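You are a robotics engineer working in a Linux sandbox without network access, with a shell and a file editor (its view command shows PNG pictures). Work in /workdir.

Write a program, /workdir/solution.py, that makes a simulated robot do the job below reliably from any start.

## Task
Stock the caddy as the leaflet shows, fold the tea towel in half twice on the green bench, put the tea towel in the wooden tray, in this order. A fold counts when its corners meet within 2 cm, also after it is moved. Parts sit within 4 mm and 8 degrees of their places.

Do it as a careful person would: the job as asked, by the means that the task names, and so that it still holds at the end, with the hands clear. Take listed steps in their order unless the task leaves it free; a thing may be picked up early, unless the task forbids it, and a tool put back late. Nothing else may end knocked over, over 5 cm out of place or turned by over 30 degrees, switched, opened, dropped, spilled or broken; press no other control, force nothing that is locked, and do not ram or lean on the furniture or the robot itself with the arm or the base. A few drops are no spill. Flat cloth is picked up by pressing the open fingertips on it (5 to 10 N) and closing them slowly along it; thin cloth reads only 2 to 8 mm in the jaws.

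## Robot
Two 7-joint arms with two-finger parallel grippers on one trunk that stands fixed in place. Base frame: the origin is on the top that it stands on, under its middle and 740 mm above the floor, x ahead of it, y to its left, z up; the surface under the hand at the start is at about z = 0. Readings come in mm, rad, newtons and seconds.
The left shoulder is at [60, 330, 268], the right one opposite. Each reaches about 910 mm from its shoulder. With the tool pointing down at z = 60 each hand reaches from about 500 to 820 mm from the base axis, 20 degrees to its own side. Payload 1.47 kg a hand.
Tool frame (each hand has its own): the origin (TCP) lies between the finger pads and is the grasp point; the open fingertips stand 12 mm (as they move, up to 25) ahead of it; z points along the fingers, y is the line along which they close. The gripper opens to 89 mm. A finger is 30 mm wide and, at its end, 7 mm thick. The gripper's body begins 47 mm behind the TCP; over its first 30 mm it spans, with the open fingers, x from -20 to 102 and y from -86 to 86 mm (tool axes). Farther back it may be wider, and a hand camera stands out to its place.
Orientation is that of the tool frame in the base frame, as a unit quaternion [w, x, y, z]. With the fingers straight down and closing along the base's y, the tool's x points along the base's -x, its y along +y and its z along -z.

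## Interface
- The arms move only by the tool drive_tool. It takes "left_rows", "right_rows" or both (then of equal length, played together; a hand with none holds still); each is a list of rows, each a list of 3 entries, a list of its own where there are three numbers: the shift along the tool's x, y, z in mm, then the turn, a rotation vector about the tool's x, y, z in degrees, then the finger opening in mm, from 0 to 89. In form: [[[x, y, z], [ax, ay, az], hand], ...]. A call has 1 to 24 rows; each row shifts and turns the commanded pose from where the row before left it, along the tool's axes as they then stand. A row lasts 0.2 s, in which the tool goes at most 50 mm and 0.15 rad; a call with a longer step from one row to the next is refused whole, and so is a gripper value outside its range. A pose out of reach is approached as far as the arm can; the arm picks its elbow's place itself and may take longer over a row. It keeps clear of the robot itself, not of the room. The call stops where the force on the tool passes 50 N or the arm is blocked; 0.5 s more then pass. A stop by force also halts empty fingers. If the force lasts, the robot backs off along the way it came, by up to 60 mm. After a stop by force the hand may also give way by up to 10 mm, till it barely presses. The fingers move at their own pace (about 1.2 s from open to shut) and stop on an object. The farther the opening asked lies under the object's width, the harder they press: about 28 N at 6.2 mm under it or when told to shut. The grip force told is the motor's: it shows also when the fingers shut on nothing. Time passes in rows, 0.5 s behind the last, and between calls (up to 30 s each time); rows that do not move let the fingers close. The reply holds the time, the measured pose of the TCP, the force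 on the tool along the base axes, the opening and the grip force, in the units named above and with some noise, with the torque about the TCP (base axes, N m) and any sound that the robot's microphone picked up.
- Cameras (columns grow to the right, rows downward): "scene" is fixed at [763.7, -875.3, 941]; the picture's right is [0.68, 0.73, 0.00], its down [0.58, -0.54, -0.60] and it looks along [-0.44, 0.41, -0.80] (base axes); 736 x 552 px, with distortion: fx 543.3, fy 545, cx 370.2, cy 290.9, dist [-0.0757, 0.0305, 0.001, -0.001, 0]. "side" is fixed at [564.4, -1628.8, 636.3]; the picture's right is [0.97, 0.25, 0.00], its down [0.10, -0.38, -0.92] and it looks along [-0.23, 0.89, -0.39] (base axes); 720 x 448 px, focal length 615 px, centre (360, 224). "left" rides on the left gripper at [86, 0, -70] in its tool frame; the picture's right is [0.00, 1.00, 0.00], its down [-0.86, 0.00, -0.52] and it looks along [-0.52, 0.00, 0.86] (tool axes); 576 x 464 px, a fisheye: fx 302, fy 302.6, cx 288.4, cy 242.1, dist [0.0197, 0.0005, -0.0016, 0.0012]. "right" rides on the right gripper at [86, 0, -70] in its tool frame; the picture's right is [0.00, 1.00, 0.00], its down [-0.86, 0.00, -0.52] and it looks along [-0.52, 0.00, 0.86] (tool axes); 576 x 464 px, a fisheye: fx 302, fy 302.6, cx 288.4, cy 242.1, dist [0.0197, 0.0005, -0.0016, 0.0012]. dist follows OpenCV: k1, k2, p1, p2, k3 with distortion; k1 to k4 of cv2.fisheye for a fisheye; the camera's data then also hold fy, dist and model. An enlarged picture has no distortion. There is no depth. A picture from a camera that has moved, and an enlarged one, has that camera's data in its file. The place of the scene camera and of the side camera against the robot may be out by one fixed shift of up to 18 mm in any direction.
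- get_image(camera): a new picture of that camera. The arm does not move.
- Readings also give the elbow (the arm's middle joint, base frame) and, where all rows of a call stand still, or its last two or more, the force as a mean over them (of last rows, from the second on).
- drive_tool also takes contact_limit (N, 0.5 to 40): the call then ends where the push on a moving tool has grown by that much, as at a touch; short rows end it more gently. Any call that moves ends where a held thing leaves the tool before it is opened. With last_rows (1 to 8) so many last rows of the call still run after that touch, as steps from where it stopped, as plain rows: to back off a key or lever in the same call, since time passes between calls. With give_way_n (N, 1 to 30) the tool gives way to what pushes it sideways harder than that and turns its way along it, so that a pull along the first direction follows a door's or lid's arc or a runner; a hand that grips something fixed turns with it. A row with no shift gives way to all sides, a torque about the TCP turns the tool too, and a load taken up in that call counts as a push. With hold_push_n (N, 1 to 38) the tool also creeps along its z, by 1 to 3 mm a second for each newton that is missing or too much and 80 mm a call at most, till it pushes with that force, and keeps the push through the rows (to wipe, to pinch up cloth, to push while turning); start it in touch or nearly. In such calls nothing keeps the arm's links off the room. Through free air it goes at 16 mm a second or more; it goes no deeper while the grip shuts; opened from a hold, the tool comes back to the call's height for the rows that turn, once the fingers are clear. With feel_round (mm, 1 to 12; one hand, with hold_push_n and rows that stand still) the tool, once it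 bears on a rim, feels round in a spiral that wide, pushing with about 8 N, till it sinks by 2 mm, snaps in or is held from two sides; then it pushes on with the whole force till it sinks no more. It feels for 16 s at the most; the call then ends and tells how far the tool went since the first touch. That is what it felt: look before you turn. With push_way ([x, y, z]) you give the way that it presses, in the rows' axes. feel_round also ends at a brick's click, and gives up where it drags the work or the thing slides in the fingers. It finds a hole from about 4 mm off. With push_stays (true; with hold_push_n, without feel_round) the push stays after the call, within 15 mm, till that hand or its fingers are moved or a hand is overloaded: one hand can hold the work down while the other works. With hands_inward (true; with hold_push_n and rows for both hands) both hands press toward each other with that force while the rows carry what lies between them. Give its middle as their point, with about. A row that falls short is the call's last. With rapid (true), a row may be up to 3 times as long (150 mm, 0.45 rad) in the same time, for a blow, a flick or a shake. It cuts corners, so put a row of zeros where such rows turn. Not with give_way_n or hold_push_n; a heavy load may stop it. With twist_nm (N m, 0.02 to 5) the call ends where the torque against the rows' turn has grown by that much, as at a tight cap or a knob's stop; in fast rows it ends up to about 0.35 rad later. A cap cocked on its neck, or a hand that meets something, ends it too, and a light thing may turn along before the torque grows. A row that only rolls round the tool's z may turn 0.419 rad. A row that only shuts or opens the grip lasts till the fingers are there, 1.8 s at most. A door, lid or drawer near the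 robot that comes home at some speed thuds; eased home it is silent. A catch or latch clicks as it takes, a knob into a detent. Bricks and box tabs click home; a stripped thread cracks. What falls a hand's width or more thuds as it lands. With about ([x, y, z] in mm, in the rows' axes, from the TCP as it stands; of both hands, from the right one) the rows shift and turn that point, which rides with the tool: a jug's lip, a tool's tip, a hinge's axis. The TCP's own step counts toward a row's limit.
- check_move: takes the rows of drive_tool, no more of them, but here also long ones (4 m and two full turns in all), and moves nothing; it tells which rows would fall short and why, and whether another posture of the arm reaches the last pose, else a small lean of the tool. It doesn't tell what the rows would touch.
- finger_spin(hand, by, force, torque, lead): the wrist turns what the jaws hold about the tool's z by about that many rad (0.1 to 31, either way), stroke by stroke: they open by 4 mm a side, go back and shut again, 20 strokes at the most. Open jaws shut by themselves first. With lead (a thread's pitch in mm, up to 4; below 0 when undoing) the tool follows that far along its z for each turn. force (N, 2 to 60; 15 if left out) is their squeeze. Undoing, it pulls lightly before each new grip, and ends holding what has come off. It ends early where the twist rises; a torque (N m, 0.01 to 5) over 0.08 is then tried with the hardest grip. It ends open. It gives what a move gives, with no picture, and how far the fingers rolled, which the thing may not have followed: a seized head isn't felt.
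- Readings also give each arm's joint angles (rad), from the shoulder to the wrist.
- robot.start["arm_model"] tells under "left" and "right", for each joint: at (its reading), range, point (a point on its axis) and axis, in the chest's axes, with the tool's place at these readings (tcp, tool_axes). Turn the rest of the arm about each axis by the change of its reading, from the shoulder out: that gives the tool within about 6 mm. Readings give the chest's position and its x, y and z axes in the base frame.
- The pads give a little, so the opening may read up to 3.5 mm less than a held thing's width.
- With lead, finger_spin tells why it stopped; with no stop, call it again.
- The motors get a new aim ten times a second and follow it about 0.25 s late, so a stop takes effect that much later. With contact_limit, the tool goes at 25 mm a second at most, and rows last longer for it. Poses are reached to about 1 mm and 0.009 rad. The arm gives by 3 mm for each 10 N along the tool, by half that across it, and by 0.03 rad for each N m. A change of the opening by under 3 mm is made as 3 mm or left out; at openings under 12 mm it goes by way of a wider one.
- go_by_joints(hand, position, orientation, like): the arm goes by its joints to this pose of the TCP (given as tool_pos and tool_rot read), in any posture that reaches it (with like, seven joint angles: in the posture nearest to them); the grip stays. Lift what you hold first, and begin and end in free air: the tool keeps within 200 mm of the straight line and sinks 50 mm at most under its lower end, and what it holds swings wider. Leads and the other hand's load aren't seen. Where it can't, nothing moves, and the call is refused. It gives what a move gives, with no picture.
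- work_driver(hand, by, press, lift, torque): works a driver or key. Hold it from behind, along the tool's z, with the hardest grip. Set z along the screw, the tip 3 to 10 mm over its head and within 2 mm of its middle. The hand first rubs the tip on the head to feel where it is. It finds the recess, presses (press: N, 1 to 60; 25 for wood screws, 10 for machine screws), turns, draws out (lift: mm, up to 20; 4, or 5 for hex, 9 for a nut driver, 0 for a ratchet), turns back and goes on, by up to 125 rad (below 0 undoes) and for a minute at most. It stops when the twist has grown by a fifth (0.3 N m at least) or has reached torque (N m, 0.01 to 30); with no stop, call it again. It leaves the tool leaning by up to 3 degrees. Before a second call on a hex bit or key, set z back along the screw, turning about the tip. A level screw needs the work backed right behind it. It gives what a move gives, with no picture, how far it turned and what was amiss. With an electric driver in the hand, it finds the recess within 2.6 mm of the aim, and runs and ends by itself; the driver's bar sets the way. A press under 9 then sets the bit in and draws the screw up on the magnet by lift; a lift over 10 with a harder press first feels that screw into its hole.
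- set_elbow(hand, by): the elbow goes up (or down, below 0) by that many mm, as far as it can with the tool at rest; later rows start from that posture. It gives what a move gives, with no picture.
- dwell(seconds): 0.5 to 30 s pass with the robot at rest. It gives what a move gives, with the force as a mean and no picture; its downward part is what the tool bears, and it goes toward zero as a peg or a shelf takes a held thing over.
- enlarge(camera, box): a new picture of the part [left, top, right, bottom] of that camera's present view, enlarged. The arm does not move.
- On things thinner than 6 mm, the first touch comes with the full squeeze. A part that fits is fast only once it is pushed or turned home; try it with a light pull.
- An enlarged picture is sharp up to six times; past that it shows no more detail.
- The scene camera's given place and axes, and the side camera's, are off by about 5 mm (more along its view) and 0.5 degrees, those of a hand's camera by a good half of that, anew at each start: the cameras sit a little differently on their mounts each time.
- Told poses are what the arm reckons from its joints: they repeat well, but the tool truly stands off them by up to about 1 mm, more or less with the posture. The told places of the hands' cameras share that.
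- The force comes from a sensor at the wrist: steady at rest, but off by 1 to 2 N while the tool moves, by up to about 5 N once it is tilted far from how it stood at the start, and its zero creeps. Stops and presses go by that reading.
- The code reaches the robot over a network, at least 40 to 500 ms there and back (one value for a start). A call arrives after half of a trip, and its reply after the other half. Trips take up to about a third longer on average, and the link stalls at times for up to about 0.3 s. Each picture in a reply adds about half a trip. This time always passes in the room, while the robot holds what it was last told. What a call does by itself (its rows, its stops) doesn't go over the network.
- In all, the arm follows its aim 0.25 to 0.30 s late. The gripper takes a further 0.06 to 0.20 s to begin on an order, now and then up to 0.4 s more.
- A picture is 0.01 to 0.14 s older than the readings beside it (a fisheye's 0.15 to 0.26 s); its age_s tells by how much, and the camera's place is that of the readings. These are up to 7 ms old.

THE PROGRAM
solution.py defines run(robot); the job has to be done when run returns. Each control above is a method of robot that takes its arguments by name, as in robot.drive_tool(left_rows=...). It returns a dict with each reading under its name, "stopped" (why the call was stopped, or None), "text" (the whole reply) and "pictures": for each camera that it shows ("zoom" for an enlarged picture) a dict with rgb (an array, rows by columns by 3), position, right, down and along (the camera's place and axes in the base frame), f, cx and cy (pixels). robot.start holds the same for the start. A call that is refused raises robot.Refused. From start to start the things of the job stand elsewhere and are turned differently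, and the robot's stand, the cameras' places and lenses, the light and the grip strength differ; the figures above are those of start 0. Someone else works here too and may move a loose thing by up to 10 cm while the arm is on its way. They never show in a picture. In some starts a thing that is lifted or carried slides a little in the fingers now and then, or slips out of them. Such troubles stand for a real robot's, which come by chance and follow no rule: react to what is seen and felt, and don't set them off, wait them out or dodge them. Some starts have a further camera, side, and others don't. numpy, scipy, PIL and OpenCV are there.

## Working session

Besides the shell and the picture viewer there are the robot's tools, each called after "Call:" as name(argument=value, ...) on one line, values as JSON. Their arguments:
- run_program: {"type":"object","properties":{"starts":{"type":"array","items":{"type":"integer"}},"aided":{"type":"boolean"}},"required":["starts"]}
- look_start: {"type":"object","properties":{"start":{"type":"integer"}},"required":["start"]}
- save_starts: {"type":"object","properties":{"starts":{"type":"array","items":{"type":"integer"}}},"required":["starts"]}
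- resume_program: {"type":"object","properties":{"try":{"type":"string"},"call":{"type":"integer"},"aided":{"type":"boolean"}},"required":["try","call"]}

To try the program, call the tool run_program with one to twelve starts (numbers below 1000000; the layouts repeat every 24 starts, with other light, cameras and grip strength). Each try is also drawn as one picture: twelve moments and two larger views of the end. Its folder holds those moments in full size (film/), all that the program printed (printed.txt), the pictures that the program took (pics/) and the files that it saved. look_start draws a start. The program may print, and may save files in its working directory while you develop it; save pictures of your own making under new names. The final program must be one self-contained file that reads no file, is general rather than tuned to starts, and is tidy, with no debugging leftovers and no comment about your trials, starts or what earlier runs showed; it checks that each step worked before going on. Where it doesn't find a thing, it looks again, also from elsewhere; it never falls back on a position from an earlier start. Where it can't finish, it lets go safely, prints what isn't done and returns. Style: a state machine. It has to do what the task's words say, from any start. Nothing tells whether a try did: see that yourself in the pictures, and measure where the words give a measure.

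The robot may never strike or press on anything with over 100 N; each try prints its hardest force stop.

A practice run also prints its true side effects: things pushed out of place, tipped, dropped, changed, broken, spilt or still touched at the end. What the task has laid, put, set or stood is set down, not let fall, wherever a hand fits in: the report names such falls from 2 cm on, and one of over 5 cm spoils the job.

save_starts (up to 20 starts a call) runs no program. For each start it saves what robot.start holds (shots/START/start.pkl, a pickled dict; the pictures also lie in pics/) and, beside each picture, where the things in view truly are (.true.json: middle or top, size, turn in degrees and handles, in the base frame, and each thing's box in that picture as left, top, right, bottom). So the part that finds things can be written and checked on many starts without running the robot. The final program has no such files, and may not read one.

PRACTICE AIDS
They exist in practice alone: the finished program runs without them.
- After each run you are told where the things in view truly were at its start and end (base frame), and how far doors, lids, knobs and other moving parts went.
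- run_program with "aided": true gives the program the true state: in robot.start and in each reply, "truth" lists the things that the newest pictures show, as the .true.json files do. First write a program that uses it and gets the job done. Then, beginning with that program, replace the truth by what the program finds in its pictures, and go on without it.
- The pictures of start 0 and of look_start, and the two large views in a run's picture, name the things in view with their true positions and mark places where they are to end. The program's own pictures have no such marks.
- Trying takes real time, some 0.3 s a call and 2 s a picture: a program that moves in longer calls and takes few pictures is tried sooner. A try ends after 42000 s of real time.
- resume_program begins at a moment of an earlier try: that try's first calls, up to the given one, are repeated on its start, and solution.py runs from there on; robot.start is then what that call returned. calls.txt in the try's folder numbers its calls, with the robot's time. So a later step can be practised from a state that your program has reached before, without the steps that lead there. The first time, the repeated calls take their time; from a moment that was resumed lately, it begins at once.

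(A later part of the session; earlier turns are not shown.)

View /workdir/runs/038_start152/film.png

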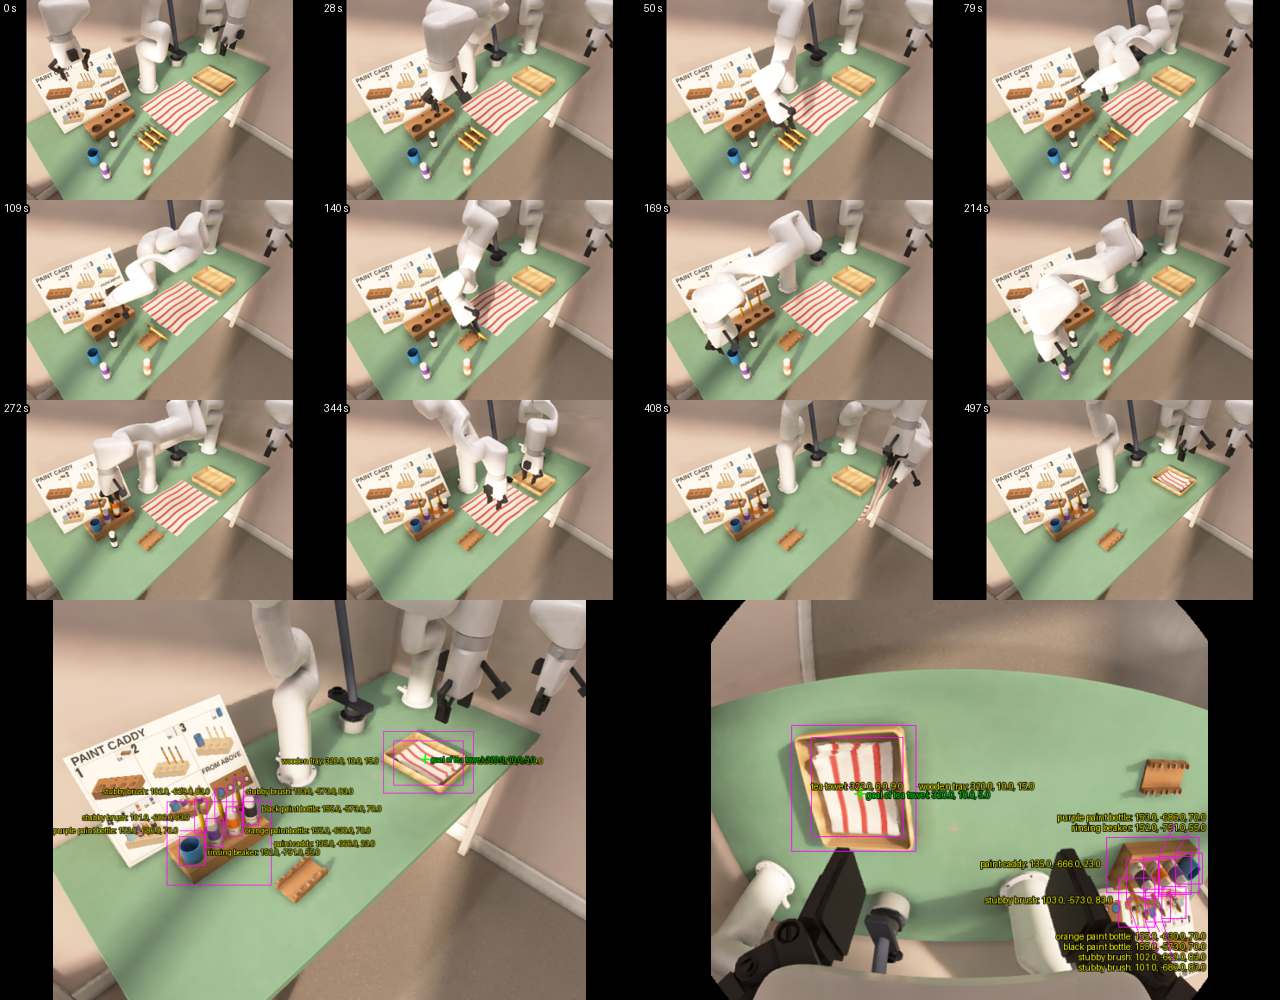

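```bash
cd /workdir; python3 - <<'EOF'
from PIL import Image
fs=['125_right','135_right','137_right']
ims=[Image.open(f'runs/038_start152/pics/{f}.png').convert('RGB').resize((432,348)) for f in fs]
s=Image.new('RGB',(432*3,348))
for i,m in enumerate(ims): s.paste(m,(i*432,0))
s.save('tmp/a152.png')
EOF
cat runs/037_start*/printed.txt runs/038_start*/printed.txt | sort | uniq -c; head -1 solution.py; awk 'length>120' solution.py | wc -l
```

```text
     24 Done: the caddy is stocked, and the tea towel lies folded in the tray.
      2 approach: the beaker is no longer where it was seen
      1 pick: stopped in row 4 (right hand): the held thing left the tool; the commanded pose is now the measured one
      1 pick: the beaker is not in the fingers
"""Stocks the paint caddy, folds the tea towel in half twice and lays it in the wooden tray.
0
```

View /workdir/tmp/a152.png

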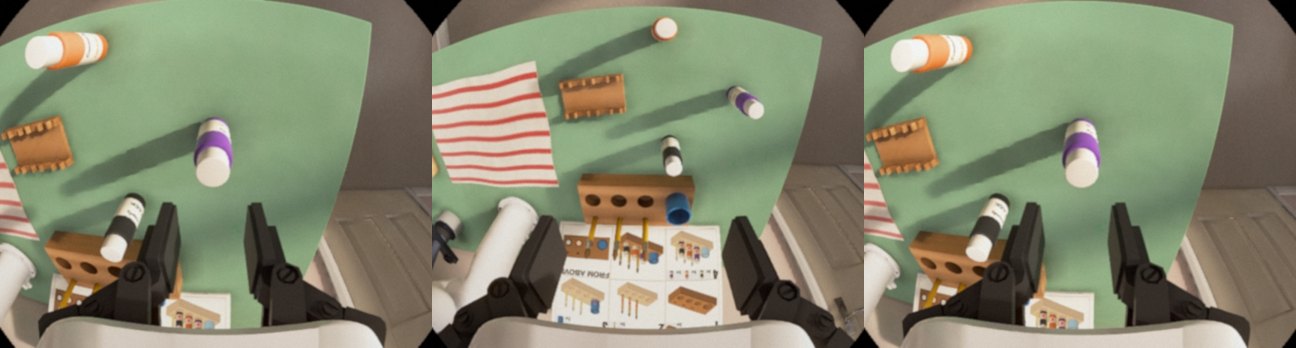

